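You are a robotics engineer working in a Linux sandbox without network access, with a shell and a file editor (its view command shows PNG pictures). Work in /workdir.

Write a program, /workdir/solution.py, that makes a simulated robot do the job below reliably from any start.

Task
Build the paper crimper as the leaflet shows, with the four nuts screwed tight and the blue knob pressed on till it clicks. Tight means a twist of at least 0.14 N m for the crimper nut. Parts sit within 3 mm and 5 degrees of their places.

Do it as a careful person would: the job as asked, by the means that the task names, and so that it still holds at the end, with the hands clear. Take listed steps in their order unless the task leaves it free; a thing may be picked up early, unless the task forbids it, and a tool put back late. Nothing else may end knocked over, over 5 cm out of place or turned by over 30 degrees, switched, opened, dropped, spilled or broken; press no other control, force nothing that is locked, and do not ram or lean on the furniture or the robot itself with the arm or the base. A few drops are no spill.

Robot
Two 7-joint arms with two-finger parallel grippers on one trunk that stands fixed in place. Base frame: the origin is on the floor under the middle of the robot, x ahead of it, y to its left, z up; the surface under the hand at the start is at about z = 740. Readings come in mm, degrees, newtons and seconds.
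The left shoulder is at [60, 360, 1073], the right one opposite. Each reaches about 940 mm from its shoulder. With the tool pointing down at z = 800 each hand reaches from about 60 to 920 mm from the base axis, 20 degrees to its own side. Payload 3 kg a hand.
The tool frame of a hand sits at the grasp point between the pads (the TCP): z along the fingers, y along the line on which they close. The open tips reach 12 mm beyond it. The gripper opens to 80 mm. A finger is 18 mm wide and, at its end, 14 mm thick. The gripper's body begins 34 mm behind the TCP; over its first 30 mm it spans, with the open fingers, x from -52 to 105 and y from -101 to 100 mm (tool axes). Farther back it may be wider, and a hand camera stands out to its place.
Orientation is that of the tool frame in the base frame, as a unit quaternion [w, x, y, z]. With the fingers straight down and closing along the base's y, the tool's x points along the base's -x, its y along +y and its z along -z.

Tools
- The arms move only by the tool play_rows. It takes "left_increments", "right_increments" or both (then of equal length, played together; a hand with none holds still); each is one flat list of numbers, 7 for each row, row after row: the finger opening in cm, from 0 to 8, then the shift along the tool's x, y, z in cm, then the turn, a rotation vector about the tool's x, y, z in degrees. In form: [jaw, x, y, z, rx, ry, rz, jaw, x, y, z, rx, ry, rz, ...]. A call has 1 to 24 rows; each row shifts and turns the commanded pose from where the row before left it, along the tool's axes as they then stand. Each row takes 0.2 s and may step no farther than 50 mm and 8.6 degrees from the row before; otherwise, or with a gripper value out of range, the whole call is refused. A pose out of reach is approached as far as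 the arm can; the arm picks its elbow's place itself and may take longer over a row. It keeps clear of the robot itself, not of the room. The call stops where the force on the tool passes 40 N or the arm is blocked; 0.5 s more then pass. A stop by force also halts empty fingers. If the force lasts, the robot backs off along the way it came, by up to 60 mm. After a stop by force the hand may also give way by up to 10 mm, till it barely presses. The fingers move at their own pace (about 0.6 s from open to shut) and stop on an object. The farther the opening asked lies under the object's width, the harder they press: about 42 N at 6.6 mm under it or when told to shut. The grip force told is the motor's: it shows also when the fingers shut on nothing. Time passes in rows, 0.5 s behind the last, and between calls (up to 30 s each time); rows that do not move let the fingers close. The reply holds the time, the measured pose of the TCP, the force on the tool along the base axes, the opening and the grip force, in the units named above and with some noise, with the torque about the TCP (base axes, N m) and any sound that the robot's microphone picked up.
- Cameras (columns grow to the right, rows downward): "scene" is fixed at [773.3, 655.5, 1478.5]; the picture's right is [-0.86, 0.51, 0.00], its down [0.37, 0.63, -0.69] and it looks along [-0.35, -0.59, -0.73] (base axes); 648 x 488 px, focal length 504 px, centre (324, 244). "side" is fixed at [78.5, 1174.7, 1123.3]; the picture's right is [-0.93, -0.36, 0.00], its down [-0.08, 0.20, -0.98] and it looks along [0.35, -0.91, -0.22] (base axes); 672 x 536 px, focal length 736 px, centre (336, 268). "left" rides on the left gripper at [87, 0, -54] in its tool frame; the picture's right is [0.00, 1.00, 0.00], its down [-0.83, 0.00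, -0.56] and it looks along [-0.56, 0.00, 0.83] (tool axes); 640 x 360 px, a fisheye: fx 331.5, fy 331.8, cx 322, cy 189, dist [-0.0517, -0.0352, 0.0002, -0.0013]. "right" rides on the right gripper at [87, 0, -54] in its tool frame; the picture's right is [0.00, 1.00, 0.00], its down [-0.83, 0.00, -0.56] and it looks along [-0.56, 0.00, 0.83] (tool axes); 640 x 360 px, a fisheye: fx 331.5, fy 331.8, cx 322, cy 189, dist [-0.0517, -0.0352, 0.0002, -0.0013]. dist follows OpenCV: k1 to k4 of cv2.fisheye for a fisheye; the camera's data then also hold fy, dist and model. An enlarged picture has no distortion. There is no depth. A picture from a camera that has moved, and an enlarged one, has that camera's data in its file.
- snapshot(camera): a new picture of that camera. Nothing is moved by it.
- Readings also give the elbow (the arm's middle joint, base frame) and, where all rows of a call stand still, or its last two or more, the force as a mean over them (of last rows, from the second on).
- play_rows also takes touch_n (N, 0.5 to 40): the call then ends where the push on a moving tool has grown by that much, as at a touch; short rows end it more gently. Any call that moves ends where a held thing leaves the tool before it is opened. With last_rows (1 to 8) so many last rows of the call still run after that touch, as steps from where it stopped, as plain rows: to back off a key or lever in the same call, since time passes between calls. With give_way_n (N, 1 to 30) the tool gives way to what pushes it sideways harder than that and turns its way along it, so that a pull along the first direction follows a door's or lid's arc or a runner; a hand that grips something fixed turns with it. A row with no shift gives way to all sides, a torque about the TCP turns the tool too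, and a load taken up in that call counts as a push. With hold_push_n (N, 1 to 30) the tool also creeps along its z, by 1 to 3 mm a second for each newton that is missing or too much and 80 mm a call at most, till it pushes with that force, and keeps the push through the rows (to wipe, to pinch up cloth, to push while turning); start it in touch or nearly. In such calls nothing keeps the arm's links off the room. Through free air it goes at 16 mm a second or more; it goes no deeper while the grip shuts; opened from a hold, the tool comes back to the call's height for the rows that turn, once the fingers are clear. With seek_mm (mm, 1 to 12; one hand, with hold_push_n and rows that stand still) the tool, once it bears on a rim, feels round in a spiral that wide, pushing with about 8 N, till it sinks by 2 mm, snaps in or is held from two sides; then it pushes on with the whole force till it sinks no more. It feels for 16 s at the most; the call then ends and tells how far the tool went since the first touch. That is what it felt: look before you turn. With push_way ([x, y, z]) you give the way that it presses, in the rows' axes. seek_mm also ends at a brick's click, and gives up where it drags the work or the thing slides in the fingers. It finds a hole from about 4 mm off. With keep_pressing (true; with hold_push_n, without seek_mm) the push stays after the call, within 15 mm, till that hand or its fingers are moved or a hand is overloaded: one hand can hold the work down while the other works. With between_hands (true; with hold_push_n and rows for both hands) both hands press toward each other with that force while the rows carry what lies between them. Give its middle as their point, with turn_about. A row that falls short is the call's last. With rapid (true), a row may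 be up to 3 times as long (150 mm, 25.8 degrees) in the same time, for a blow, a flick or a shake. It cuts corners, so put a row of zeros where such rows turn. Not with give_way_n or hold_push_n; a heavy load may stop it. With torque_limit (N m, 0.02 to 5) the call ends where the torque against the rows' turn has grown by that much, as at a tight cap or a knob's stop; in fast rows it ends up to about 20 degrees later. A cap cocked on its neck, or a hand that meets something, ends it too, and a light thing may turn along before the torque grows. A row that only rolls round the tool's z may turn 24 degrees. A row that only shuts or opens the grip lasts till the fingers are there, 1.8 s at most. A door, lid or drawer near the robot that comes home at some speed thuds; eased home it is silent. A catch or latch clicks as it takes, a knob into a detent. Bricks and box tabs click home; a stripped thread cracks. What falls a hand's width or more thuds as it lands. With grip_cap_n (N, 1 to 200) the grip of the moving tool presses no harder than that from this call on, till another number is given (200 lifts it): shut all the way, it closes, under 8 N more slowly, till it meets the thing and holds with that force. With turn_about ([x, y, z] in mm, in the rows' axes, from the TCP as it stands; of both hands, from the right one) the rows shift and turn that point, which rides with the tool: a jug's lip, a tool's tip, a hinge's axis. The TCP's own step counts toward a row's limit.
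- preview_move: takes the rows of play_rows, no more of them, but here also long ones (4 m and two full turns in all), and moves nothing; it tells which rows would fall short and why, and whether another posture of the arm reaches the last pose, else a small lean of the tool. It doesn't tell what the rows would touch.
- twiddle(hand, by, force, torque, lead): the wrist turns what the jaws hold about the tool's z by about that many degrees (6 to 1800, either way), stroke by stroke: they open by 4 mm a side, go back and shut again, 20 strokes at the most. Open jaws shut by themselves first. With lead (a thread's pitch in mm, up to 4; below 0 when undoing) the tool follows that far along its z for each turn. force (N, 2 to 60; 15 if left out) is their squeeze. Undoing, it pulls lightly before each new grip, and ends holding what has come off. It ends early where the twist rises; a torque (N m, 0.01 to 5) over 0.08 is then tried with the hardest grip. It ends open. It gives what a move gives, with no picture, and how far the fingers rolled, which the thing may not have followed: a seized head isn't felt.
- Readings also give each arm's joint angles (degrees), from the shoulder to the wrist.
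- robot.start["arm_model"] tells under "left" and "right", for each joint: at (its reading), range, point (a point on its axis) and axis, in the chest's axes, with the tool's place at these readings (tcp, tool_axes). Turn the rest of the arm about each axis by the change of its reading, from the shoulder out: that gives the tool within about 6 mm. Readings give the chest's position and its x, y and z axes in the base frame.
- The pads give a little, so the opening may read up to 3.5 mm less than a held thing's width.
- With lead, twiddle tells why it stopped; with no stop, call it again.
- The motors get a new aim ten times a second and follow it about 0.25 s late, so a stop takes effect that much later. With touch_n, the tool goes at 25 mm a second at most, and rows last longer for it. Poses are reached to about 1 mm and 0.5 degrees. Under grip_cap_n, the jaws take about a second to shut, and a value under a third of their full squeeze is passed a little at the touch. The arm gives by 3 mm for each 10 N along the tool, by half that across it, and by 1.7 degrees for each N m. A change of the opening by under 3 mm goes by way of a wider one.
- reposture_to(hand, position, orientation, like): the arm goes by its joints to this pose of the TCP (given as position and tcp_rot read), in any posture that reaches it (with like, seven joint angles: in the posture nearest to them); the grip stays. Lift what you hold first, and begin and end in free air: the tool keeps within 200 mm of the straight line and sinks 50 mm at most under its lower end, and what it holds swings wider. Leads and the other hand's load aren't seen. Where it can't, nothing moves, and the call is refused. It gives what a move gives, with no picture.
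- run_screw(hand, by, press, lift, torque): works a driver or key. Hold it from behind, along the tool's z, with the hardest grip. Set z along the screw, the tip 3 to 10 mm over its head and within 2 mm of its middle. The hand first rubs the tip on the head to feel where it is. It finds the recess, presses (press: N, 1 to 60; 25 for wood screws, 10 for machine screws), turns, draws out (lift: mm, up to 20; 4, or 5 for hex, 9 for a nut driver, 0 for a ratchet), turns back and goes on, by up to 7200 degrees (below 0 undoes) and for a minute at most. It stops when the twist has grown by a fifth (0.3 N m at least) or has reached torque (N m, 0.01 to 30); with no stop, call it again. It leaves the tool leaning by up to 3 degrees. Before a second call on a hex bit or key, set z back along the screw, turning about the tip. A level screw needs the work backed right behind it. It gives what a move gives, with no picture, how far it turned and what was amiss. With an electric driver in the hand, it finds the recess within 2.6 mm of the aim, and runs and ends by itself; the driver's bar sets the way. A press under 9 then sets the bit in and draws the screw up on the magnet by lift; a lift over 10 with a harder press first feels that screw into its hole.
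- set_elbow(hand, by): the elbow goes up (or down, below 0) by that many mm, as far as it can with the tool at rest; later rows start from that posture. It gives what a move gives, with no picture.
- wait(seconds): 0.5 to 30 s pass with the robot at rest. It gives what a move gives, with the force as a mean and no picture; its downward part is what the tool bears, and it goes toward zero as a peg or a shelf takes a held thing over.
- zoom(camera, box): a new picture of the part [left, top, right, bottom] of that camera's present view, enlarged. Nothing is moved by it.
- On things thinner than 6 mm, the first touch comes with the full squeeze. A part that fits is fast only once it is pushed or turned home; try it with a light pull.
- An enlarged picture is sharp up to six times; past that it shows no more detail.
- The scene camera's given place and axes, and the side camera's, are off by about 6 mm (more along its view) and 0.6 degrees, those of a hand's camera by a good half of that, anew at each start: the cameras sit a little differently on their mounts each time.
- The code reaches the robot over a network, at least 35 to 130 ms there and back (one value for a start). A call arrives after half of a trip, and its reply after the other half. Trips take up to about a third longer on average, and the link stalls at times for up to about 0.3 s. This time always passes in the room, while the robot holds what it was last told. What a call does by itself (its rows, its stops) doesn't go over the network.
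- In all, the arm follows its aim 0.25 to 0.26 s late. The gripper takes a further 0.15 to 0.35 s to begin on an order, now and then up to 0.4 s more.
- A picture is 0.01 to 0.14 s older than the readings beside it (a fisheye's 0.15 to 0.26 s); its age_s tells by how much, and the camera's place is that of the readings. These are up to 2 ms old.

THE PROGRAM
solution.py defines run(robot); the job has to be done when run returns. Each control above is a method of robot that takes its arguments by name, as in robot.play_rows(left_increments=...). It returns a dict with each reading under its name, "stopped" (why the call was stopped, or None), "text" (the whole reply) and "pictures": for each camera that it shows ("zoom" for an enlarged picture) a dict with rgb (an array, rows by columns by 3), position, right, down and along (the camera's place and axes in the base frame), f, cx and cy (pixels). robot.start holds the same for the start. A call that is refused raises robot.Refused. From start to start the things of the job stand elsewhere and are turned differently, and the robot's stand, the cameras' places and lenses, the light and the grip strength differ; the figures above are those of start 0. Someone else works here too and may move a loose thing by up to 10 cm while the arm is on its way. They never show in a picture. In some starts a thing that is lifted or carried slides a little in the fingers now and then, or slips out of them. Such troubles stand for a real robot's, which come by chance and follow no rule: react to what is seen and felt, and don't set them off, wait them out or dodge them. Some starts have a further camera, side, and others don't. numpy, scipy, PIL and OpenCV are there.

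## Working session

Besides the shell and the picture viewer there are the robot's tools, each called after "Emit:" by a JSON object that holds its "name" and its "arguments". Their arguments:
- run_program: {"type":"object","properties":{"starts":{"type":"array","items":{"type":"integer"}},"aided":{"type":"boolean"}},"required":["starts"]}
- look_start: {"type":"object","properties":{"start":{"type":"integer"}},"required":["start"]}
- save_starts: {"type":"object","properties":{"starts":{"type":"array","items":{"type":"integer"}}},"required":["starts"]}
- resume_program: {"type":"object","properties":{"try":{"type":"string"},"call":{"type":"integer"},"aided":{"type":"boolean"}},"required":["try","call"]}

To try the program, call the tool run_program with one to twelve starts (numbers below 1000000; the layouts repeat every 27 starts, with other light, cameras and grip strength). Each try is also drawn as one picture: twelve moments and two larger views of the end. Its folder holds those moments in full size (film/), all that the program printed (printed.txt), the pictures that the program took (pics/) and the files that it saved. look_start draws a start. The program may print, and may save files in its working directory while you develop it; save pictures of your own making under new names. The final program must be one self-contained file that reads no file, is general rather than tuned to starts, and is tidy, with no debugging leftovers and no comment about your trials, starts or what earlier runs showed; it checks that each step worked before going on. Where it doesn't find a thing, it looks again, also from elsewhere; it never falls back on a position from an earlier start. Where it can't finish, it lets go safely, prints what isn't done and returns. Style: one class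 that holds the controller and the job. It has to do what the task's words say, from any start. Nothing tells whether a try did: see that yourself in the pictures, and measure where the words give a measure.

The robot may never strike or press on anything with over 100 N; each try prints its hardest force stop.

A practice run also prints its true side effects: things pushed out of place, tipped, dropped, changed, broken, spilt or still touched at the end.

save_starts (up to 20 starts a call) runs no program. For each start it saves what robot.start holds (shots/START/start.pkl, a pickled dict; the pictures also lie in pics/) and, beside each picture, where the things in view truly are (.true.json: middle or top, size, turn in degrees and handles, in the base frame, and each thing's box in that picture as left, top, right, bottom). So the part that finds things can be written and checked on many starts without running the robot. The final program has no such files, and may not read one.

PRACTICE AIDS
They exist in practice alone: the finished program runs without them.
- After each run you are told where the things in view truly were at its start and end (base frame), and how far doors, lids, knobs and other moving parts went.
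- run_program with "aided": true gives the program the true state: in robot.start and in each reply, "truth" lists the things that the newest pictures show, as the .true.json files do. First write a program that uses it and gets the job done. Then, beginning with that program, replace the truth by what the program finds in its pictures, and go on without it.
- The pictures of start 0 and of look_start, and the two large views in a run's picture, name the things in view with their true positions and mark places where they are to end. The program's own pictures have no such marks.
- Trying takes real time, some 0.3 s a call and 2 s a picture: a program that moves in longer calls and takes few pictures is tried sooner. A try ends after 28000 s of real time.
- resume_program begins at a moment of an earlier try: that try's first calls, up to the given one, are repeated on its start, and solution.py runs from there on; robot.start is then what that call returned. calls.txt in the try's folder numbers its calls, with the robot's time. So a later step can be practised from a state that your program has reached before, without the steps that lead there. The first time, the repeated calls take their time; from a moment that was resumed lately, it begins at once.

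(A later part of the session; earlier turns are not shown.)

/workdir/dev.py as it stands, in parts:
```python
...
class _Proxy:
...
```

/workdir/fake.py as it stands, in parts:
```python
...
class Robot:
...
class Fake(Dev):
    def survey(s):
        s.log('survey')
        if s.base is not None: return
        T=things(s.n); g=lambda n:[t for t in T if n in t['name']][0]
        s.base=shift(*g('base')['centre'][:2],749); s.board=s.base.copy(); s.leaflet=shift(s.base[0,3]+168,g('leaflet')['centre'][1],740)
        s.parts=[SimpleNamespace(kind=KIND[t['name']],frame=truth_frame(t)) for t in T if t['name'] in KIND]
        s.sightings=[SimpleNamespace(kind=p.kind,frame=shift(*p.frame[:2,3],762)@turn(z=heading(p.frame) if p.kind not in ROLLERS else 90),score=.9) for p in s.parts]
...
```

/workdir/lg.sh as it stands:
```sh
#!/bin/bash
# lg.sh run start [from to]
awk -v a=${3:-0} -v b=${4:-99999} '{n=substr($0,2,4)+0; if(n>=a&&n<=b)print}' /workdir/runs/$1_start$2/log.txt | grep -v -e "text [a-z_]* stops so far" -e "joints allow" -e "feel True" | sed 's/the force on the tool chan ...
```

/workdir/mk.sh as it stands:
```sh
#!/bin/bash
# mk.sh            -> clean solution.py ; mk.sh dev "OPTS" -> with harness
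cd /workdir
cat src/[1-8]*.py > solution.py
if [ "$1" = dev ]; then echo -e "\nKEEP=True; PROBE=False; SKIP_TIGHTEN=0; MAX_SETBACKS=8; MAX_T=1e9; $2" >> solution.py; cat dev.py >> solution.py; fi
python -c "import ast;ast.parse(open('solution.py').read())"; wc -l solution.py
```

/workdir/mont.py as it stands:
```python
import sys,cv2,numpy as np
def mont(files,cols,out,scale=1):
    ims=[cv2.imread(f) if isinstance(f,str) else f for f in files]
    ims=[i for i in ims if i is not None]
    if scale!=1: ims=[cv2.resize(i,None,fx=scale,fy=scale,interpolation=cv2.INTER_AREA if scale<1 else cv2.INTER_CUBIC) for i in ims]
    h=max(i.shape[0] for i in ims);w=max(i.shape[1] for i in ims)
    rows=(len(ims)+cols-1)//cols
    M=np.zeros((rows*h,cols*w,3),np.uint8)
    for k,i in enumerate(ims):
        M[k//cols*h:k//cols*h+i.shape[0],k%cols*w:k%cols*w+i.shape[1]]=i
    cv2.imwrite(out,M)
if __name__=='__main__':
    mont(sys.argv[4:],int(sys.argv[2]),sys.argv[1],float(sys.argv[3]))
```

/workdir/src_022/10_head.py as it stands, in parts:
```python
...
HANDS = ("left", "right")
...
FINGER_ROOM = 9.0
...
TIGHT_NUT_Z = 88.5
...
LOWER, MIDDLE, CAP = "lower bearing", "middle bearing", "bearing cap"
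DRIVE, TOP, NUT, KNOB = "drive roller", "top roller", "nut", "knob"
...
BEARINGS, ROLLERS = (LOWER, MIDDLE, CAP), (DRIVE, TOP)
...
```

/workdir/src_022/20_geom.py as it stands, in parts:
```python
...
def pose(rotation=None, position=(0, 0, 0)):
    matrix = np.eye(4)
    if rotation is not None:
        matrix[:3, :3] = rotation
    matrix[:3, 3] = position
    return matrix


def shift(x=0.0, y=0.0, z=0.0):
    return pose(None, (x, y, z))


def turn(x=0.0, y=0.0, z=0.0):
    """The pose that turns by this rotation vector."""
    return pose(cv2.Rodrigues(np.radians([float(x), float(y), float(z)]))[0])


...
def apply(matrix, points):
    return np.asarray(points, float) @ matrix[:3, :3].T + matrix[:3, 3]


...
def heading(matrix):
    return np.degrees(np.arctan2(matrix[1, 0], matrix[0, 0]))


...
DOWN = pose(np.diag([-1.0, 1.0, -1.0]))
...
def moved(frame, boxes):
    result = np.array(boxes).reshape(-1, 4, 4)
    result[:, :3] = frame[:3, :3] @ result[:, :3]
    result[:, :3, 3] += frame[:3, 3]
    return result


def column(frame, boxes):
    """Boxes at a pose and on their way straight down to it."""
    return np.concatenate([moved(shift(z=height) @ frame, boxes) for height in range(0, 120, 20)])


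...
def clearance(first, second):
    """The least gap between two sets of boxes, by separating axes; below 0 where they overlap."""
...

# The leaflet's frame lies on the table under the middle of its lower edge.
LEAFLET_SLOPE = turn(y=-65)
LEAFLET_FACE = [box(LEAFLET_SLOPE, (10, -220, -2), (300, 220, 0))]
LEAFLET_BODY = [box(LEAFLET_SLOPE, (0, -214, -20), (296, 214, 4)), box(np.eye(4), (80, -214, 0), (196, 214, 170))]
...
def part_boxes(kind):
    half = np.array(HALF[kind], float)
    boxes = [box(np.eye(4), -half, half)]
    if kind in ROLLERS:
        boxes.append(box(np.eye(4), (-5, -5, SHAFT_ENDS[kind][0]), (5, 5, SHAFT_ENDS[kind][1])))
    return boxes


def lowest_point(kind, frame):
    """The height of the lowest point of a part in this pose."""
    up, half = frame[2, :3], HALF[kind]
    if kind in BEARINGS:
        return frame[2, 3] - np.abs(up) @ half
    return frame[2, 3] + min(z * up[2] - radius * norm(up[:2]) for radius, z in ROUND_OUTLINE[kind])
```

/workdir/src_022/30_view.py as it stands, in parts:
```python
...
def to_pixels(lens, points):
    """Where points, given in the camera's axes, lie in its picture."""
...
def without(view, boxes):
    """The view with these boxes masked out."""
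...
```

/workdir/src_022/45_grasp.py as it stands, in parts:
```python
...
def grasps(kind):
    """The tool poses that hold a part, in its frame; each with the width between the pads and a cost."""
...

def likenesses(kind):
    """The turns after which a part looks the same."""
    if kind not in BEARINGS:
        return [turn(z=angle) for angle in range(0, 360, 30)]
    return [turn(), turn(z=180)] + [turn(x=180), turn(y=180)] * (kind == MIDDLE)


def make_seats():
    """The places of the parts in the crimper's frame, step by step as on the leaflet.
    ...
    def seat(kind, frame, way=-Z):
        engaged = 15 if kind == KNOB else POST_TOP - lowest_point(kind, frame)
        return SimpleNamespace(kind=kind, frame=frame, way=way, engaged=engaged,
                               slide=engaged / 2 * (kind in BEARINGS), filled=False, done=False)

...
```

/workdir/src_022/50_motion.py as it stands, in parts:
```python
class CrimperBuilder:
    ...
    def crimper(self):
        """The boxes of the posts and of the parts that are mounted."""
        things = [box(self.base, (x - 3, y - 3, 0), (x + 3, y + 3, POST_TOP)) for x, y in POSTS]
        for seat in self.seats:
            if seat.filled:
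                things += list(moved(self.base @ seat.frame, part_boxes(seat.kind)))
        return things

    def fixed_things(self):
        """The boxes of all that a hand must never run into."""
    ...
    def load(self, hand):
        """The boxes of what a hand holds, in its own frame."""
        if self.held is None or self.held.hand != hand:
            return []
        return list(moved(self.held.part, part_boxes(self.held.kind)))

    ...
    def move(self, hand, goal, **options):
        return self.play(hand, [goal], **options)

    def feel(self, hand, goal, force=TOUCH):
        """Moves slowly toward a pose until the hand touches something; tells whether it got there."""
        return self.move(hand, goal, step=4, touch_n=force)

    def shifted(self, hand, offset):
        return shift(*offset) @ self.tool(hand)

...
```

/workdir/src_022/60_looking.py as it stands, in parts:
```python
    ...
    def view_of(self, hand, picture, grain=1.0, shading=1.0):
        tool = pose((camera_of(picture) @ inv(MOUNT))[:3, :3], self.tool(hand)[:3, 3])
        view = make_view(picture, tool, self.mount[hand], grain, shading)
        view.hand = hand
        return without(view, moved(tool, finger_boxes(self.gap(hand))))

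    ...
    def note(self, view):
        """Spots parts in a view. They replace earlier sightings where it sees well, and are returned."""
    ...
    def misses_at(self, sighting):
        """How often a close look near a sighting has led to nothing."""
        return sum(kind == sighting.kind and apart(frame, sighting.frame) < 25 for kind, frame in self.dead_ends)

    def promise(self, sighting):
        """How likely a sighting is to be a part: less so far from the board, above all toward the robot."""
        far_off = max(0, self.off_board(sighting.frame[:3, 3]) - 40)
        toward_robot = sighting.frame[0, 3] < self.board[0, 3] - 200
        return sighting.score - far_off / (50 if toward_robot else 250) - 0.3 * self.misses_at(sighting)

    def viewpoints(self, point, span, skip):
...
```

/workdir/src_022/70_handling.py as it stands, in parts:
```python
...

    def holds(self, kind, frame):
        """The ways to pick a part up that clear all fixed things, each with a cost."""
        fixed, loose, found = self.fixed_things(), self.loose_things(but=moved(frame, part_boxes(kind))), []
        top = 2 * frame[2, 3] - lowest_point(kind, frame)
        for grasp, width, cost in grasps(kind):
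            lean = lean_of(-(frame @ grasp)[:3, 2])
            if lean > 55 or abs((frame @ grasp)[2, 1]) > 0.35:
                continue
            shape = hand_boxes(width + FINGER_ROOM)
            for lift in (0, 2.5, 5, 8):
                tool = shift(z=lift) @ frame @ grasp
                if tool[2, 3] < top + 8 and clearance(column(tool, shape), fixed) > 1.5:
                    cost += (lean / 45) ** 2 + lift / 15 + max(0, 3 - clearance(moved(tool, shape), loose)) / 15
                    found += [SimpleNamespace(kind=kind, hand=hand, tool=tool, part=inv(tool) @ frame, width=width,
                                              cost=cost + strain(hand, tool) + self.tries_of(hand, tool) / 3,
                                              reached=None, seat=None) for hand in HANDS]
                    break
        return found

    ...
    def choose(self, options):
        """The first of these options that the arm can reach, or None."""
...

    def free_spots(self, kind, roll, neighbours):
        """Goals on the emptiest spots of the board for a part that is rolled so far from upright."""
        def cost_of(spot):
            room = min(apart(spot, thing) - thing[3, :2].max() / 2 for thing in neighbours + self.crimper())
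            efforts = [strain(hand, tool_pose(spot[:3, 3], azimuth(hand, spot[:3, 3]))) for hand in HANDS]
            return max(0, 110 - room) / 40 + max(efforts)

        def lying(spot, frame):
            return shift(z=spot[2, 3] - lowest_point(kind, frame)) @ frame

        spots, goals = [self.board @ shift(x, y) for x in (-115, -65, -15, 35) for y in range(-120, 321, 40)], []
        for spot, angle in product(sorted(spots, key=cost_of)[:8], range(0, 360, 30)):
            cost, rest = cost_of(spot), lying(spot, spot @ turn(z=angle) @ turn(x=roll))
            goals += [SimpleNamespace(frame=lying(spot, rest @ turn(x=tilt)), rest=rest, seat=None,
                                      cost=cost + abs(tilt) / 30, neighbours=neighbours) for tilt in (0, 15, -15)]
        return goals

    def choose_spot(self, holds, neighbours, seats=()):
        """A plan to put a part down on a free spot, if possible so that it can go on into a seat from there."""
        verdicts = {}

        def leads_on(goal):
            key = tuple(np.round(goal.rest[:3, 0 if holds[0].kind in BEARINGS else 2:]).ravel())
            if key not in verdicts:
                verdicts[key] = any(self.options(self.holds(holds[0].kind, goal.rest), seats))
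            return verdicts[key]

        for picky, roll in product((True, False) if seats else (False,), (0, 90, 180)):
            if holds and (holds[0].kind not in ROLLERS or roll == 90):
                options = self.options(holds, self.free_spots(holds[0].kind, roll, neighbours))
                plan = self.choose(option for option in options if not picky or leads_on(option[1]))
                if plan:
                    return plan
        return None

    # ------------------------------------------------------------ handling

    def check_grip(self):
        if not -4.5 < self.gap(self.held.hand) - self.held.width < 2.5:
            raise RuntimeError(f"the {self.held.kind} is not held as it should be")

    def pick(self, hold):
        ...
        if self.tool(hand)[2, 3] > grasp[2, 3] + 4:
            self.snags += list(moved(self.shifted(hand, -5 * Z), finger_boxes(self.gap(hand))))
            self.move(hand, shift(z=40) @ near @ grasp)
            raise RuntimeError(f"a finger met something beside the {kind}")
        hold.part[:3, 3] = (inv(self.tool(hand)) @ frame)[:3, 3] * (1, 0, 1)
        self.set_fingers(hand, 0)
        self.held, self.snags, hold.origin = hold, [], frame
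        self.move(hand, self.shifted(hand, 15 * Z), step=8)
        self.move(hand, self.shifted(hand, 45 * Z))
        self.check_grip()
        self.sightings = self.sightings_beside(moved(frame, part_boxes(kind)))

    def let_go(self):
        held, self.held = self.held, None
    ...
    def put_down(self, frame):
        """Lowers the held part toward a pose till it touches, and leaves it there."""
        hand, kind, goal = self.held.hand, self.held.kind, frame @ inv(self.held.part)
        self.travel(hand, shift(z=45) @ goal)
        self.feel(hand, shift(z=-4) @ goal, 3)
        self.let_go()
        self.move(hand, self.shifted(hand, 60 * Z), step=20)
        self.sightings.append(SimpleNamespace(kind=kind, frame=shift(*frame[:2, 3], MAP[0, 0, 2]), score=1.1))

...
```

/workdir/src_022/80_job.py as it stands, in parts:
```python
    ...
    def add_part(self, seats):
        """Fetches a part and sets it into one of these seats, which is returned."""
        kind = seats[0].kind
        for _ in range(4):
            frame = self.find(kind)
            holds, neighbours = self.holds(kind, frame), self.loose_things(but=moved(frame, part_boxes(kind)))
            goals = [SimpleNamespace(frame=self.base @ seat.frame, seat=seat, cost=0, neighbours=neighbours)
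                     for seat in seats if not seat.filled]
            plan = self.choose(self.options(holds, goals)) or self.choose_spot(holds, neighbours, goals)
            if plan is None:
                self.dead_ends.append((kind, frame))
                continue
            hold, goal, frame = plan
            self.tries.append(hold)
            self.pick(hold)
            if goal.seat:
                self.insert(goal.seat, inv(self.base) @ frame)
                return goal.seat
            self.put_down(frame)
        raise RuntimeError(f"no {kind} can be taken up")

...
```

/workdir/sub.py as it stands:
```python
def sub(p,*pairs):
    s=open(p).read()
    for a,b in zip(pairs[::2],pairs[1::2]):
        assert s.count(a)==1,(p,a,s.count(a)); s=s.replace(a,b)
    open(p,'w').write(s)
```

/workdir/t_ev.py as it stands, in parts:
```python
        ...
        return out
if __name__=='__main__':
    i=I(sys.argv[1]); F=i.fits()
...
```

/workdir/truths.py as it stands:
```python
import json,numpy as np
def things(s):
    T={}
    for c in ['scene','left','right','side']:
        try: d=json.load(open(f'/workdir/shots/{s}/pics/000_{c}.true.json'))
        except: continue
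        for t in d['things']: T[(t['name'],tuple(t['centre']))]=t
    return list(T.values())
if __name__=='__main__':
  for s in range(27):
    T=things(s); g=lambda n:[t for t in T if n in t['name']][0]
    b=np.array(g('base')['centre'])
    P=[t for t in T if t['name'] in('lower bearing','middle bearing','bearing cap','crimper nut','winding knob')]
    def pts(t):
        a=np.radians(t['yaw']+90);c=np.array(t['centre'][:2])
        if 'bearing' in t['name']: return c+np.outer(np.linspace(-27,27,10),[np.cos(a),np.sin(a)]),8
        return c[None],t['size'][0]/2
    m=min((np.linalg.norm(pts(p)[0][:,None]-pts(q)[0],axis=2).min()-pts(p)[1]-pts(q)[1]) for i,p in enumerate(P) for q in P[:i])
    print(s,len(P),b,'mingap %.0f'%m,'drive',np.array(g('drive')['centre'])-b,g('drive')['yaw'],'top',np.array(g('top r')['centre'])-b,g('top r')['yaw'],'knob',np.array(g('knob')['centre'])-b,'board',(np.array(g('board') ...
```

```bash
cd /workdir; cat ev4.txt; for s in 116 1 10 11; do echo "=== $s"; ./lg.sh 024 $s | awk '/DROPPED/{n=0; delete a} {a[n++]=$0} END{for(i=0;i<n;i++)print a[i]}' | grep -e DROP -e SETB -e inspect -e choose -e "sightings knob" -e "measure.*knob" -e picked -e let_go -e stopped | cut -c1-175 | head -16; done
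```

```text
nut 170 old none/wrong [0 0] new [0 0]
knob 74 old none/wrong [0 0] new [0 0]
=== 116
[ 138 134.8] DROPPED knob leaf [767.2 20.7 860.1]
[ 163 157.6] sightings knob 775,21 0.48; 771,17 0.46
[ 172 167.3] inspect knob [775. 21.] sc 0.48 -> [776.6 20.2 766.4] head 96.7 lean 52.3 | err [-0.4 0.2 0.4] tyaw 77.0 ttilt 54
[ 172 167.3] choose none 0.0s
[ 174 167.3] choose left w 40 cost 1.01 pick [781.3 20. 775. 177.5 -1.5 -22.7 0. ] place [ 531.1 -150.2 776.1 162.3 -13.9 -58.9 0. ] SPOT 0.5s
[ 182 181.9] measure left knob sc 0.57 d [ 1. 0.1 -0.2] r [-0.6 0.5 -2.1] -> [777.5 20.2 766.1] head 94.5 lean 52.8 | err [0.5 0.2 0.1] tyaw 77.0 ttilt 54
[ 185 186.4] stopped: stopped in row 4 (left hand): the force on the tool changed by as much at [782. 20.4 779.7] F [-1. -0.8 -0.2]
[ 186 187.3] SETBACK a finger met something beside the knob 
[ 197 197.4] inspect knob [779. 21.] sc 0.74 -> [776.6 21.2 766.1] head 99.0 lean 52.0 | err [-0.4 0.2 0.1] tyaw 76.0 ttilt 53
[ 197 197.4] choose none 0.0s
[ 202 207.3] choose right w 40 cost 2.35 pick [781.3 21.3 774.7 179.8 -0.7 -23. 0. ] place [ 531.2 -149.4 776.1 132.3 -41.5 -44.1 0. ] SPOT 0.5s
[ 209 219.1] measure right knob sc 0.40 d [ 0.5 0.5 -0. ] r [-0.8 0. -4.9] -> [777. 21.7 766. ] head 94.1 lean 52.0 | err [0. 0.7 0. ] tyaw 76.0 ttilt 53
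[ 212 224.0] stopped: stopped in row 5 (right hand): the force on the tool changed by as muc at [782.4 21.9 780.2] F [-0.2 -0.1 0.1]
[ 213 225.0] SETBACK a finger met something beside the knob 
[ 229 242.2] inspect knob [779. 21.] sc 0.74 -> [776.9 21.3 765.7] head 99.0 lean 52.1 | err [-0.1 0.3 -0.3] tyaw 76.0 ttilt 53
[ 229 242.2] choose none 0.0s
=== 1
[ 229 253.6] DROPPED knob any [456.5 121. 843.4]
[ 253 278.9] sightings knob 451,121 0.85
[ 263 289.0] inspect knob [451. 121.] sc 0.85 -> [446.5 118. 767. ] head 113.3 lean 55.0 | err [-0.5 -0. 1. ] tyaw -7.0 ttilt 55
[ 268 296.8] choose right w 40 cost 0.15 pick [452.2 119.1 775.5 14.3 4.7 -9.2 0. ] place [547.9 -90.3 790.6 -90.1 25. -0. 0. ] seat 0.0s
[ 274 304.2] measure right knob sc 0.56 d [ 0.3 0.1 -0.6] r [ 0.1 0.1 -0.3] -> [446.7 118.1 766.4] head 113.0 lean 55.0 | err [-0.3 0.1 0.4] tyaw -7.0 ttilt 55
[ 276 308.1] stopped: stopped in row 6 (right hand): the force on the tool changed by as muc at [452.9 120.1 791. ] F [ 0.3 -0.3 0.6]
[ 277 308.9] SETBACK a finger met something beside the knob 
[ 292 322.7] inspect knob [451. 117.] sc 0.88 -> [446.9 117.8 766.4] head 112.9 lean 54.7 | err [-0.1 -0.2 0.4] tyaw -7.0 ttilt 55
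[ 297 332.0] choose right w 40 cost 1.69 pick [452.6 119. 774.9 13.9 4.1 -9.6 0. ] place [547.9 -90.3 790.6 -90.1 25. -0. 0. ] seat 0.1s
[ 304 340.6] measure right knob sc 0.57 d [-0.1 0.1 -0.2] r [ 0.1 0.3 -0.2] -> [446.8 118. 766.2] head 112.6 lean 55.0 | err [-0.2 -0. 0.2] tyaw -7.0 ttilt 55
[ 307 345.2] stopped: stopped in row 2 (right hand): the force on the tool changed by as muc at [454.3 118.6 790.7] F [-0.5 -0.1 0.3]
[ 308 346.1] SETBACK a finger met something beside the knob 
[ 324 362.4] inspect knob [451. 117.] sc 0.88 -> [447.1 117.7 766.2] head 112.2 lean 54.5 | err [ 0.1 -0.3 0.2] tyaw -7.0 ttilt 55
[ 329 370.6] choose right w 40 cost 2.00 pick [452.8 118.9 774.8 13.3 3.2 -10. 0. ] place [547.9 -90.3 790.6 -90.1 25. -0. 0. ] seat 0.1s
[ 336 379.2] measure right knob sc 0.66 d [-0.1 -0.3 0. ] r [-0. 0.4 -0.7] -> [447. 117.4 766.2] head 111.4 lean 54.9 | err [-0. -0.6 0.2] tyaw -7.0 ttilt 55
[ 338 382.5] stopped: stopped in row 6 (right hand): the force on the tool changed by as muc at [452.7 117.2 790.3] F [0.7 0.3 0.6]
=== 10
[ 133 131.2] DROPPED knob leaf [ 559.6 -112. 829.3]
[ 156 154.5] sightings knob 559,-115 0.99; 559,-119 0.89; 551,-111 0.75
[ 170 172.5] inspect knob [ 559. -115.] sc 0.99 -> [ 556.6 -119.2 765.3] head -151.2 lean 54.9 | err [ 0.6 -0.2 -0.7] tyaw 131.0 ttilt 55
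[ 170 172.5] choose none 0.0s
[ 180 182.6] inspect knob [ 559. -115.] sc 0.99 -> [ 556.4 -119.3 765.7] head -151.3 lean 55.0 | err [ 0.4 -0.3 -0.3] tyaw 131.0 ttilt 55
[ 180 182.6] choose none 0.0s
[ 202 208.4] sightings knob 
[ 215 226.3] inspect knob [ 555. -115.] sc 1.00 -> [ 556.5 -119.2 765.9] head -151.5 lean 55.0 | err [ 0.5 -0.2 -0.1] tyaw 131.0 ttilt 55
[ 215 226.3] choose none 0.0s
[ 238 253.1] sightings knob 
[ 263 283.2] sightings knob 
[ 277 299.3] inspect knob [ 335. -231.] sc 0.28 -> [ 342. -232. 775.1] head -87.4 lean 85.0 | err [-214. -113. 9.1] tyaw 131.0 ttilt 55
[ 277 299.3] choose none 0.2s
[ 281 307.0] choose left w 40 cost 1.68 pick [ 331.4 -232.2 786.8 -178.6 0.5 -40. 0. ] place [ 435.9 217. 780.2 -103.4 -28.7 11. 0. ] SPOT 0.6s
[ 288 317.6] measure left knob sc 0.33 d [-2. 0.3 0.3] r [-0. 0. -1.] -> [ 340. -231.7 775.3] head -88.4 lean 85.0 | err [-216. -112.7 9.3] tyaw 131.0 ttilt 55
[ 291 322.1] stopped: stopped in row 4 (left hand): the force on the tool changed by as much at [ 327.6 -231.8 792.3] F [0.7 0.7 1.6]
=== 11
[ 204 243.6] DROPPED knob leaf [587.9 35.5 864.7]
[ 230 268.4] sightings knob 579,53 0.99; 579,53 0.97; 579,61 0.83
[ 240 278.1] inspect knob [579. 53.] sc 0.99 -> [574.8 52.6 765.3] head 163.3 lean 52.5 | err [-0.2 -0.4 -0.7] tyaw 34.0 ttilt 53
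[ 240 278.1] choose none 0.0s
[ 256 297.5] inspect knob [579. 53.] sc 0.99 -> [574.5 52.7 765.7] head 163.3 lean 52.7 | err [-0.5 -0.3 -0.3] tyaw 34.0 ttilt 53
[ 256 297.5] choose none 0.0s
[ 281 326.3] sightings knob 
[ 307 359.1] sightings knob 
[ 322 378.6] inspect knob [579. 57.] sc 0.95 -> [574.6 52.8 765.5] head 163.3 lean 52.6 | err [-0.4 -0.2 -0.5] tyaw 34.0 ttilt 53
[ 322 378.6] choose none 0.0s
[ 346 404.4] sightings knob 
[ 375 437.6] sightings knob 
[ 388 453.0] inspect knob [ 331. -275.] sc 0.27 -> None
[ 412 474.8] sightings knob 
[ 412 474.8] SETBACK no knob was found 
[ 421 483.5] inspect knob [579. 57.] sc 0.96 -> [574.3 52.7 765.9] head 163.2 lean 52.7 | err [-0.7 -0.3 -0.1] tyaw 34.0 ttilt 53
```

```bash
cd /workdir; for s in 4 5 7; do echo "=== $s"; ./lg.sh 024 $s | awk '/DROPPED/{n=0; delete a} {a[n++]=$0} END{for(i=0;i<n;i++)print a[i]}' | grep -e DROP -e SETB -e inspect -e choose -e "sightings knob" -e "measure.*knob" -e picked -e let_go -e stopped | cut -c1-175 | head -12; done; cat runs/024*/log.txt | grep SETBACK | cut -d']' -f2 | sort | uniq -c
```

```text
=== 4
[ 371 428.0] DROPPED knob leaf [674.4 148.9 804.4]
[ 395 452.1] sightings knob 695,137 0.67; 695,133 0.61
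[ 406 462.9] inspect knob [695. 137.] sc 0.67 -> [695.1 130.2 766.1] head 152.1 lean 53.6 | err [0.1 0.2 0.1] tyaw -154.0 ttilt 54
[ 406 462.9] choose none 0.0s
[ 431 492.4] sightings knob 
[ 459 525.0] sightings knob 
[ 472 539.2] inspect knob [ 439. -283.] sc 0.33 -> [ 426.2 -282.5 769. ] head 100.7 lean 124.4 | err [-268.8 -412.5 3. ] tyaw -154.0 ttilt 54
[ 472 539.2] choose none 0.0s
[ 494 565.2] sightings knob 
[ 519 597.6] sightings knob 
[ 530 608.3] inspect knob [695. 133.] sc 0.63 -> [695.2 130.2 765.9] head 151.9 lean 53.4 | err [ 0.2 0.2 -0.1] tyaw -154.0 ttilt 54
[ 530 608.3] choose none 0.0s
=== 5
[ 218 214.4] DROPPED knob leaf [672.1 8.3 809.1]
[ 241 236.1] sightings knob 
[ 267 267.4] sightings knob 
[ 279 280.9] inspect knob [ 435. -283.] sc 0.32 -> None
[ 304 302.5] sightings knob 
[ 304 302.5] SETBACK no knob was found 
[ 330 333.7] sightings knob 
[ 355 364.0] sightings knob 
[ 369 379.1] inspect knob [ 435. -279.] sc 0.32 -> [ 427.7 -281.5 767.3] head 98.5 lean 57.3 | err [-274.3 -252.5 -1.7] tyaw -42.0 ttilt 90
[ 371 379.1] choose right w 40 cost 0.98 pick [ 434.6 -281.4 783.6 0.3 -0.8 2.3 0. ] place [ 547.9 -195.7 797. -90. 35. -0. 0. ] seat 0.1s
[ 375 385.9] measure right knob sc 0.39 d [-2.6 -0.6 -0.3] r [-0.1 0. 1. ] -> [ 425.1 -282.1 767. ] head 99.5 lean 57.4 | err [-276.9 -253.1 -2. ] tyaw -42.0 ttilt 90
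[ 378 390.6] stopped: stopped in row 4 (right hand): the force on the tool changed by as muc at [ 432.5 -282.3 792.8] F [-0.5 -0.7 -0.1]
=== 7
[ 292 348.6] DROPPED knob leaf [595.6 -20.4 836.1]
[ 315 372.8] sightings knob 
[ 341 406.5] sightings knob 
[ 354 422.3] inspect knob [ 335. -227.] sc 0.32 -> None
[ 377 448.4] sightings knob 
[ 377 448.4] SETBACK no knob was found 
[ 405 486.7] sightings knob 
[ 430 518.3] sightings knob 
[ 444 533.7] inspect knob [ 335. -231.] sc 0.32 -> [ 325.3 -232.9 771.2] head 90.1 lean 91.5 | err [-289.7 -195.9 2.2] tyaw 57.0 ttilt 120
[ 444 533.7] choose none 0.0s
[ 444 533.7] choose none 1.9s
[ 447 541.9] choose left w 40 cost 1.01 pick [ 333.4 -232.8 783. -179.4 -0.2 1.5 0. ] place [481.8 218.1 780.6 -59.9 -7.5 13. 0. ] SPOT 0.4s
     13  SETBACK a finger met something beside the knob 
      9  SETBACK no knob was found 
      6  SETBACK the knob is no longer where it was 
```

```bash
cd /workdir; cat > t_leaf.py <<'EOF'
from rp import *
class S(CrimperBuilder):
    def __init__(s,f):
        s.m=m=SimpleNamespace(**pickle.load(open(f,'rb')))
        s.base,s.board,s.leaflet,s.mount,s.board_colour=m.base,m.board,m.leaflet,m.mount,dict(m.colour)
        s.steps=make_seats(); s.seats=[x for st in s.steps for x in st]; s.sightings=[]; s.dead_ends=[]; s.views=[]; s.rgb=[]
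        for x in m.shots:
            s.x=x; pic=dict(x['pic'],rgb=cv2.imdecode(x['png'],1)); s.views.append(s.view_of(x['hand'],pic)); s.rgb.append(pic['rgb'])
    def tool(s,h): return s.x['tool']
    def gap(s,h): return s.x['gap']
if __name__=='__main__':
    rows=[]
    for f,p in ((sorted(glob.glob('runs/024_start5/s0*.pkl'))[-1],(702,-29,769)),(sorted(glob.glob('runs/024_start7/s0*.pkl'))[-1],(615,-37,769))):
        s=S(f); r=[]; print(s.leaflet[:3,3],s.board[:3,3])
        for v,rgb in zip(s.views,s.rgb):
            px=to_pixels(v.lens,apply(inv(v.camera),np.array([p],float)))[0].astype(int)
            o=without(v, s.crimper() + list(moved(s.leaflet, LEAFLET_FACE))).open
            im=np.pad(np.uint8(rgb*(0.6+0.4*o[...,None]))[:,:,::-1],((400,400),(400,400),(0,0)))
            px=np.clip(px,-300,900)
            im=cv2.resize(im[px[1]+360:px[1]+440,px[0]+360:px[0]+440],(260,260),interpolation=cv2.INTER_NEAREST) if px[1]<680 else np.zeros((260,260,3),np.uint8)
            cv2.putText(im,str(v.camera[:3,3].round()),(2,12),0,.4,(255,255,255)); r.append(im)
        rows.append(np.hstack(r))
    cv2.imwrite('v/a.png',np.vstack(rows))
EOF
python t_leaf.py
```

```text
[713.4 -40.2 739.9] [548.  -80.3 748.9]
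[613.5 -52.3 740. ] [448.3 -30.3 749. ]
```

View /workdir/v/a.png

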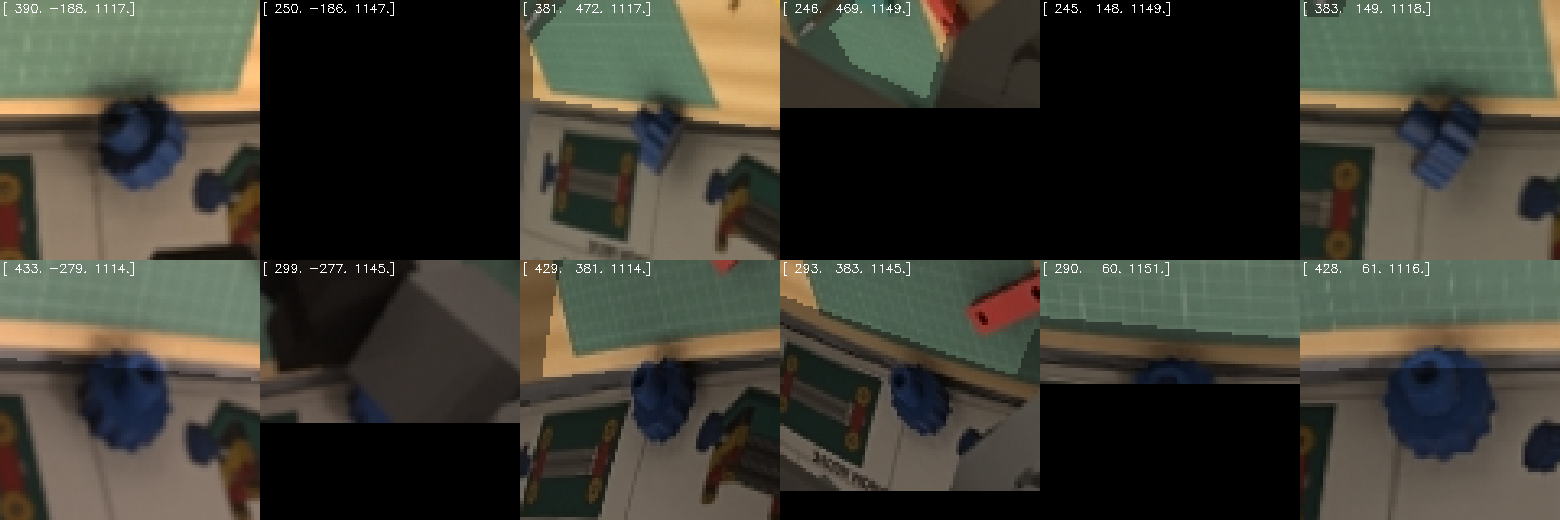

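```bash
cd /workdir; python - <<'EOF'
from sub import sub
sub('src/20_geom.py','''# The leaflet's frame lies on the table under the middle of its lower edge.
''','''# The leaflet's frame lies on the table under the middle of its lower edge. Parts may lie before its face's foot.
''','(10, -220, -2), (300, 220, 0)','(65, -220, -2), (300, 220, 0)')
sub('src/45_grasp.py','''def likenesses(kind):''','''def rough_grasps(kind, frame):
    """Grasps with level pads from any side, in which a part that lies in this pose shifts as the fingers shut."""
    found = []
    for twist, lean in product(range(0, 360, 15), range(-45, 46, 15)):
        grasp = inv(frame) @ shift(*frame[:3, 3]) @ turn(z=twist) @ turn(y=lean) @ DOWN
        width = -2 * min(lowest_point(kind, turn(x=side) @ inv(grasp)) for side in (90, -90))
        found += [(grasp, width, width / 40)] * int(width + FINGER_ROOM <= 80)
    return found


def likenesses(kind):''')
sub('src/70_handling.py','''    def holds(self, kind, frame):
        """The ways to pick a part up that clear all fixed things, each with a cost."""
''','''    def holds(self, kind, frame, rough=False):
        """The ways to pick a part up that clear all fixed things and all that a finger has met, each with a cost."""
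''','''        for grasp, width, cost in grasps(kind):
''','''        for grasp, width, cost in rough_grasps(kind, frame) if rough else grasps(kind):
''','''                if tool[2, 3] < top + 8 and clearance(column(tool, shape), fixed) > 1.5:
''','''                if (tool[2, 3] < top + 8 and clearance(column(tool, shape), fixed) > 1.5
                        and clearance(moved(tool, shape), self.snags) > -6):
''','''reached=None, seat=None) for hand in HANDS]''','''rough=rough, reached=None, seat=None) for hand in HANDS]''',
'''    def free_spots(self, kind, roll, neighbours):
        """Goals on the emptiest spots of the board for a part that is rolled so far from upright."""
''','''    def free_spots(self, kind, attitude, neighbours):
        """Goals on the emptiest spots of the board for a part that is turned like this from upright."""
''','spot @ turn(z=angle) @ turn(x=roll))','spot @ turn(z=angle) @ attitude)',
'''        verdicts = {}

        def leads_on(goal):
            key = tuple(np.round(goal.rest[:3, 0 if holds[0].kind in BEARINGS else 2:]).ravel())
            if key not in verdicts:
                verdicts[key] = any(self.options(self.holds(holds[0].kind, goal.rest), seats))
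            return verdicts[key]

        for picky, roll in product((True, False) if seats else (False,), (0, 90, 180)):
            if holds and (holds[0].kind not in ROLLERS or roll == 90):
                options = self.options(holds, self.free_spots(holds[0].kind, roll, neighbours))
                plan = self.choose(option for option in options if not picky or leads_on(option[1]))
                if plan:
                    return plan
        return None
''','''        def leads_on(goal):
            key = tuple(np.round(goal.rest[:3, 0 if kind in BEARINGS else 2:]).ravel())
            if key not in verdicts:
                verdicts[key] = any(self.options(self.holds(kind, goal.rest), seats))
            return verdicts[key]

        if not holds:
            return None
        kind, verdicts = holds[0].kind, {}
        rolls = () if holds[0].rough else (90,) if kind in ROLLERS else (0, 90, 180)
        attitudes = [turn(x=roll) for roll in rolls] + [pose((holds[0].tool @ holds[0].part)[:3, :3])]
        for picky, attitude in product((True, False) if seats else (False,), attitudes):
            options = self.options(holds, self.free_spots(kind, attitude, neighbours))
            plan = self.choose(option for option in options if not picky or leads_on(option[1]))
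            if plan:
                return plan
        return None
''','''        self.move(hand, self.shifted(hand, 45 * Z))
        self.check_grip()
''','''        self.move(hand, self.shifted(hand, 45 * Z))
        if hold.rough:
            hold.width = max(self.gap(hand), 12)
        self.check_grip()
''','''        self.feel(hand, shift(z=-4) @ goal, 3)
''','''        self.feel(hand, shift(z=-8) @ goal, 3)
''')
sub('src/80_job.py','''            plan = self.choose(self.options(holds, goals)) or self.choose_spot(holds, neighbours, goals)
            if plan is None:
                self.dead_ends.append((kind, frame))
''','''            plan = (self.choose(self.options(holds, goals)) or self.choose_spot(holds, neighbours, goals)
                    or self.choose_spot(self.holds(kind, frame, rough=True), neighbours))
            if plan is None:
                self.dead_ends.append((kind, frame))
                self.snags = []
''')
sub('src/60_looking.py','''        """How likely a sighting is to be a part: less so far from the board, above all toward the robot."""
''','''        """How likely a sighting is to be a part: less so far off the board, or where it may be print on the leaflet."""
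''','''        return sighting.score - far_off / (50 if toward_robot else 250) - 0.3 * self.misses_at(sighting)
''','''        behind, aside = (inv(self.leaflet) @ sighting.frame)[:2, 3]
        doubt = far_off / (50 if toward_robot else 250) + np.clip((behind + 10) / 100, 0, 0.5) * (abs(aside) < 230)
        return sighting.score - doubt - 0.3 * self.misses_at(sighting)
''')
EOF
cat > t_leaf2.py <<'EOF'
from t_leaf import *
for f in sorted(glob.glob('runs/024_start*/s0*.pkl'))[::4]+[sorted(glob.glob(f'runs/024_start{k}/s0*.pkl'))[-1] for k in (5,7)]:
    s=S(f)
    for v in s.views: s.note(v)
    out=[]
    for x in s.sightings:
        b,a=(inv(s.leaflet)@x.frame)[:2,3]
        if b>-25 and abs(a)<260 and s.promise(x)>.3:
            c=[t for t in s.m.truth if norm(t['centre'][:2]-x.frame[:2,3])<25 and t['name']==NAMES.get(x.kind,x.kind)]
            out.append(f"{x.kind[:5]}({b:.0f},{a:.0f}) {x.score:.2f}/{s.promise(x):.2f}{'*' if c else ''}")
    print(f[9:],'; '.join(out)[:260])
EOF
python t_leaf2.py
```

```text
start0/s0025.pkl drive(-3,109) 0.41/0.35; top r(-3,109) 0.41/0.35; lower(24,-218) 0.72/0.38
start0/s0442.pkl lower(25,-224) 0.73/0.38
start10/s0025.pkl lower(-7,-15) 0.37/0.33; lower(-7,-172) 0.34/0.31; drive(-5,-87) 0.44/0.39; top r(-5,-87) 0.44/0.39
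start10/s0263.pkl lower(-2,-156) 0.45/0.38; lower(-10,-12) 0.31/0.31
start10/s0428.pkl lower(14,-216) 0.62/0.38; lower(-11,-176) 0.44/0.44
start11/s0025.pkl lower(27,235) 0.31/0.31
start11/s0346.pkl lower(22,-223) 0.66/0.34
start11/s0490.pkl lower(-0,-217) 0.59/0.49; lower(28,-241) 0.35/0.35
start11/s0632.pkl lower(30,234) 0.33/0.33; drive(-6,-82) 0.36/0.31; top r(-6,-82) 0.36/0.31; lower(14,-218) 0.69/0.45
start116/s0026.pkl lower(29,-208) 0.89/0.50
start2/s0262.pkl lower(19,-225) 0.63/0.33
start3/s0158.pkl knob(-0,168) 1.00/0.90*; drive(2,92) 0.43/0.30; top r(2,92) 0.43/0.30; lower(6,221) 0.46/0.30; lower(-22,99) 0.30/0.30; knob(4,160) 0.70/0.56*; lower(-10,112) 0.30/0.30; knob(-1,176) 0.77/0.68*
start3/s0355.pkl lower(-4,187) 0.47/0.41; middl(-22,260) 0.32/0.32; lower(6,-222) 0.58/0.42
start4/s0214.pkl lower(20,-218) 0.73/0.43
start4/s0431.pkl knob(-12,213) 0.84/0.84*; knob(-7,209) 0.85/0.82*; lower(22,-218) 0.89/0.57
start4/s0558.pkl knob(-13,212) 0.86/0.86*; knob(-17,212) 0.89/0.89*; lower(27,-224) 0.78/0.41; lower(-12,184) 0.37/0.37; knob(-17,212) 0.66/0.66*
start4/s0674.pkl knob(-10,214) 0.83/0.83*; knob(-10,210) 0.97/0.97*; lower(21,-218) 0.73/0.43
start4/s0810.pkl knob(-12,213) 0.84/0.84*; knob(-8,205) 0.86/0.84*; drive(-3,133) 0.37/0.30; top r(-3,133) 0.37/0.30; lower(22,-219) 0.88/0.56
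start5/s0267.pkl lower(-6,-158) 0.34/0.30; lower(-16,70) 0.33/0.33; lower(-18,170) 0.32/0.32; knob(2,14) 0.87/0.75*; lower(-16,70) 0.36/0.36; lower(23,-217) 0.64/0.31; lower(-5,-26) 0.51/0.46; lower(-17,118) 0.33/0.33; knob(1,26) 0.92/0.81*; drive(-0,94) 0.48/0.38; top r(-0,94
start5/s0401.pkl lower(-9,-123) 0.38/0.37; lower(-13,177) 0.32/0.32; lower(-11,61) 0.31/0.31; knob(2,9) 0.71/0.59*; lower(-10,-31) 0.49/0.49; lower(-8,-191) 0.33/0.31; lower(-15,81) 0.31/0.31; knob(1,21) 0.92/0.80*
start6/s0024.pkl lower(-25,222) 0.73/0.73*; lower(-8,-38) 0.38/0.37; lower(-25,238) 0.80/0.80*; lower(28,-226) 0.75/0.38; lower(-8,-194) 0.33/0.31; lower(-12,146) 0.33/0.33
start6/s0367.pkl lower(-23,109) 0.33/0.33
start6/s0549.pkl lower(-3,-157) 0.40/0.33; lower(-19,175) 0.33/0.33; lower(-20,195) 0.58/0.58
start6/s0664.pkl lower(-13,-30) 0.39/0.39; lower(-22,230) 0.78/0.78*; lower(24,-226) 0.75/0.41; lower(-8,-198) 0.34/0.32
start7/s0257.pkl lower(13,-214) 0.59/0.36
start7/s0405.pkl lower(-11,69) 0.36/0.36; lower(-6,-39) 0.36/0.32; knob(10,13) 1.00/0.80*; lower(-10,-31) 0.45/0.45; lower(-2,-31) 0.46/0.38
start9/s0027.pkl lower(-13,116) 0.31/0.31; lower(-11,176) 0.30/0.30; middl(-24,79) 0.31/0.31; lower(26,-219) 0.70/0.33
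start9/s0417.pkl lower(-12,12) 0.33/0.33; lower(-14,104) 0.31/0.31; lower(23,-227) 0.67/0.33
start5/s0497.pkl lower(-8,-127) 0.42/0.40; lower(-16,69) 0.35/0.35; lower(-14,177) 0.32/0.32; lower(-13,-47) 0.30/0.30; knob(1,9) 0.71/0.60*; lower(-10,-31) 0.46/0.46; lower(-7,-175) 0.34/0.31; lower(-16,73) 0.33/0.33; knob(1,21) 0.93/0.82*
start7/s0510.pkl lower(-6,-39) 0.41/0.37; lower(-11,69) 0.33/0.33; knob(9,13) 1.00/0.81*; lower(-10,-31) 0.40/0.40; lower(-6,-99) 0.38/0.34; lower(-2,-35) 0.45/0.37
```

```bash
cd /workdir; cat fuzz.py; cat fk.sh; ./mk.sh
```

```text
"""Random lying poses of one kind: can it be brought into its seat?"""
import sys
from fake import *
import fake
kind={'knob':KNOB,'nut':NUT,'cap':CAP,'mid':MIDDLE,'low':LOWER,'top':TOP,'drive':DRIVE}[sys.argv[1]]
rng=np.random.default_rng(int(sys.argv[2])); N=int(sys.argv[3])
for k in range(N):
    n=int(rng.integers(27)); fake._LOG=open(f'/tmp/fake/fz_{sys.argv[1]}_{sys.argv[2]}_{k}.txt','w')
    d=Fake(fake._Proxy(Robot(n))); d.n=n; d.spots=0; d.survey(); d.level={h:749 for h in HANDS}
    d.base=d.base@shift(*rng.normal([-1.5,0,0],[1.5,1.5,0]))@turn(z=rng.normal(-.5,.5))
    step=[s for s in d.steps if s[0].kind==kind][0]
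    for s in d.seats[:[x is step[-1] for x in d.seats].index(True)]:
        s.filled=s.done=True
        if s.kind==NUT: s.frame[2,3]=TIGHT_NUT_Z
    while True:
        tilt=rng.choice([0,0,56,90,180] if kind in (KNOB,NUT) else [90] if kind in ROLLERS else [0,90,180,270])
        if len(sys.argv)>4: tilt=int(sys.argv[4])
        p=rng.uniform([-170,-300],[140,300])*rng.choice([.55,1])
        f=d.board@shift(*p,0)@turn(z=rng.uniform(0,360))@turn(x=tilt)@turn(z=15*(kind==KNOB))
        f=shift(z=749-lowest_point(kind,f))@f
        if clearance(moved(f,part_boxes(kind)),d.fixed_things()[2:])>3: break
    d.parts=[SimpleNamespace(kind=kind,frame=f)]
    d.sightings=[SimpleNamespace(kind=kind,frame=shift(*f[:2,3],762),score=.9)]
    t0=time.time(); res='ok'
    try: d.add_part(step)
    except RuntimeError as e: res=str(e)
    if res!='ok' or d.spots>1 or time.time()-t0>15: print(k,'layout',n,d.board[:2,3],'at',p,'tilt',tilt,'head',round(heading(f)),'axis az',round(np.degrees(np.arctan2(f[1,2],f[0,2]))),'spots',d.spots,res,f'{time.time()-t0:.0f}s',flush=True)
print('end',kind)
export OPENBLAS_NUM_THREADS=1; cd /workdir
(python fake.py 0 1 2 3 4 5 6 7 8 9 10 11 12 13 2>&1 | grep -v "^The paper" > /tmp/fa.txt &  python fake.py 14 15 16 17 18 19 20 21 22 23 24 25 26 2>&1 | grep -v "^The paper" > /tmp/fb.txt; wait); cat /tmp/fa.txt /tmp/fb.txt
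1512 solution.py
```

```bash
cd /workdir; cat > fuzz2.py <<'EOF'
"""Random lying poses near the leaflet or the crimper: is there a first plan?"""
import sys, collections
from fake import *
import fake
kind={'knob':KNOB,'nut':NUT,'cap':CAP,'mid':MIDDLE,'low':LOWER,'top':TOP,'drive':DRIVE}[sys.argv[1]]
rng=np.random.default_rng(int(sys.argv[2])); N=int(sys.argv[3]); C=collections.Counter()
fake._LOG=open('/dev/null','w')
for k in range(N):
    if k%5==0:
        n=int(rng.integers(27)); d=Fake(fake._Proxy(Robot(n))); d.n=n; d.spots=0; d.survey(); d.level={h:749 for h in HANDS}
        step=[s for s in d.steps if s[0].kind==kind][0]
        for s in d.seats[:[x is step[-1] for x in d.seats].index(True)]:
            s.filled=s.done=True
            if s.kind==NUT: s.frame[2,3]=TIGHT_NUT_Z
    zone=rng.choice(['leaf','base','plate'] if kind==NUT else ['leaf','base'])
    while True:
        tilt=rng.choice([0,56,56,90,180] if kind in (KNOB,NUT) else [90] if kind in ROLLERS else [0,90,180,270])
        p=rng.uniform([100,-230],[160,230]) if zone=='leaf' else rng.uniform([-100,-140],[100,140]) if zone=='base' else rng.uniform([-48,-82],[48,82])
        f=d.board@shift(*p,0)@turn(z=rng.uniform(0,360))@turn(x=tilt)@turn(z=15*(kind==KNOB)+(rng.uniform(0,30) if kind==KNOB else 0))
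        f=shift(z=749+14*(zone=='plate')-lowest_point(kind,f))@f
        if clearance(moved(f,part_boxes(kind)),d.fixed_things()[4 if zone=='plate' else 2:])>-2: break
    d.sightings=[]; t0=time.time()
    holds=d.holds(kind,f); goals=[SimpleNamespace(frame=d.base@seat.frame,seat=seat,cost=0,neighbours=[]) for seat in step if not seat.filled]
    res='direct' if d.choose(d.options(holds,goals)) else 'spot' if d.choose_spot(holds,[],goals) else 'rough' if d.choose_spot(d.holds(kind,f,True),[]) else 'NONE'
    C[zone,res]+=1
    if res=='NONE' or time.time()-t0>15: print(k,'layout',n,d.board[:2,3],'at',p,'tilt',tilt,'head',round(heading(f)),'axis az',round(np.degrees(np.arctan2(f[1,2],f[0,2]))),res,len(holds),len(d.holds(kind,f,True)),f'{time.time()-t0:.0f}s',flush=True)
print(kind,sorted(C.items()))
EOF
export OPENBLAS_NUM_THREADS=1 OMP_NUM_THREADS=1; time (timeout 250 python fuzz2.py knob 1 80 > /tmp/k.txt 2>&1 & timeout 250 python fuzz2.py nut 1 80 > /tmp/n.txt 2>&1; wait); cat /tmp/k.txt /tmp/n.txt | sed 's/np.str_//g'
```

```text
56 layout 11 [448. -80.] at [ 93. -66.] tilt 180 head -147 axis az 167 spot 24 24 16s
knob [((('base'), 'direct'), 18), ((('base'), 'rough'), 1), ((('base'), 'spot'), 19), ((('leaf'), 'direct'), 17), ((('leaf'), 'rough'), 12), ((('leaf'), 'spot'), 13)]
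1 layout 12 [448. -30.] at [ 31. -15.] tilt 180 head -162 axis az 108 NONE 0 0 1s
3 layout 12 [448. -30.] at [-37.  20.] tilt 56 head -80 axis az -170 NONE 0 0 1s
8 layout 23 [ 598. -130.] at [-27.  23.] tilt 180 head -70 axis az -160 NONE 0 0 1s
10 layout 26 [ 498. -130.] at [35. 22.] tilt 56 head -68 axis az -158 NONE 0 0 1s
13 layout 26 [ 498. -130.] at [33. 37.] tilt 56 head 131 axis az 41 NONE 0 0 1s
17 layout 11 [448. -80.] at [ 27. -34.] tilt 180 head -83 axis az -173 NONE 0 0 2s
20 layout 7 [448. -30.] at [46. 21.] tilt 56 head -110 axis az 160 NONE 0 0 1s
25 layout 6 [ 598. -180.] at [-27.  10.] tilt 90 head 140 axis az 50 NONE 0 0 1s
27 layout 6 [ 598. -180.] at [-41.  76.] tilt 90 head -166 axis az 104 NONE 0 4 2s
39 layout 7 [448. -30.] at [43. 24.] tilt 56 head -149 axis az 121 NONE 0 0 1s
50 layout 4 [548. -80.] at [ -14. -106.] tilt 180 head -12 axis az -102 NONE 0 0 1s
52 layout 4 [548. -80.] at [ 46. -50.] tilt 90 head 172 axis az 82 NONE 0 0 1s
53 layout 4 [548. -80.] at [44. 24.] tilt 0 head 100 axis az 0 NONE 0 0 1s
54 layout 4 [548. -80.] at [-27. -29.] tilt 0 head -165 axis az 0 NONE 0 0 1s
57 layout 19 [ 548. -180.] at [-38. -17.] tilt 90 head 49 axis az -41 NONE 0 0 1s
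58 layout 19 [ 548. -180.] at [ 44. -39.] tilt 0 head -103 axis az 0 NONE 0 0 1s
59 layout 19 [ 548. -180.] at [25. 34.] tilt 180 head -100 axis az 170 NONE 0 0 2s
61 layout 19 [ 548. -180.] at [-40. -31.] tilt 56 head 92 axis az 2 NONE 0 0 1s
63 layout 19 [ 548. -180.] at [-35. -28.] tilt 0 head -20 axis az 0 NONE 0 0 2s
65 layout 26 [ 498. -130.] at [39. 35.] tilt 180 head -117 axis az 153 NONE 0 0 2s
66 layout 26 [ 498. -130.] at [32.  3.] tilt 0 head 46 axis az 0 NONE 0 0 2s
73 layout 9 [ 498. -180.] at [-32. -25.] tilt 0 head 30 axis az 0 NONE 0 0 2s
nut [((('base'), 'NONE'), 1), ((('base'), 'direct'), 10), ((('base'), 'rough'), 4), ((('base'), 'spot'), 7), ((('leaf'), 'direct'), 15), ((('leaf'), 'rough'), 4), ((('leaf'), 'spot'), 9), ((('plate'), 'NONE'), 21), ((('plate'), 'direct'), 1), ((('plate'), 'rough'), 5), ((('plate'), 'spot'), 3)]
real	1m51.500s
user	3m11.239s
sys	0m0.088s
```

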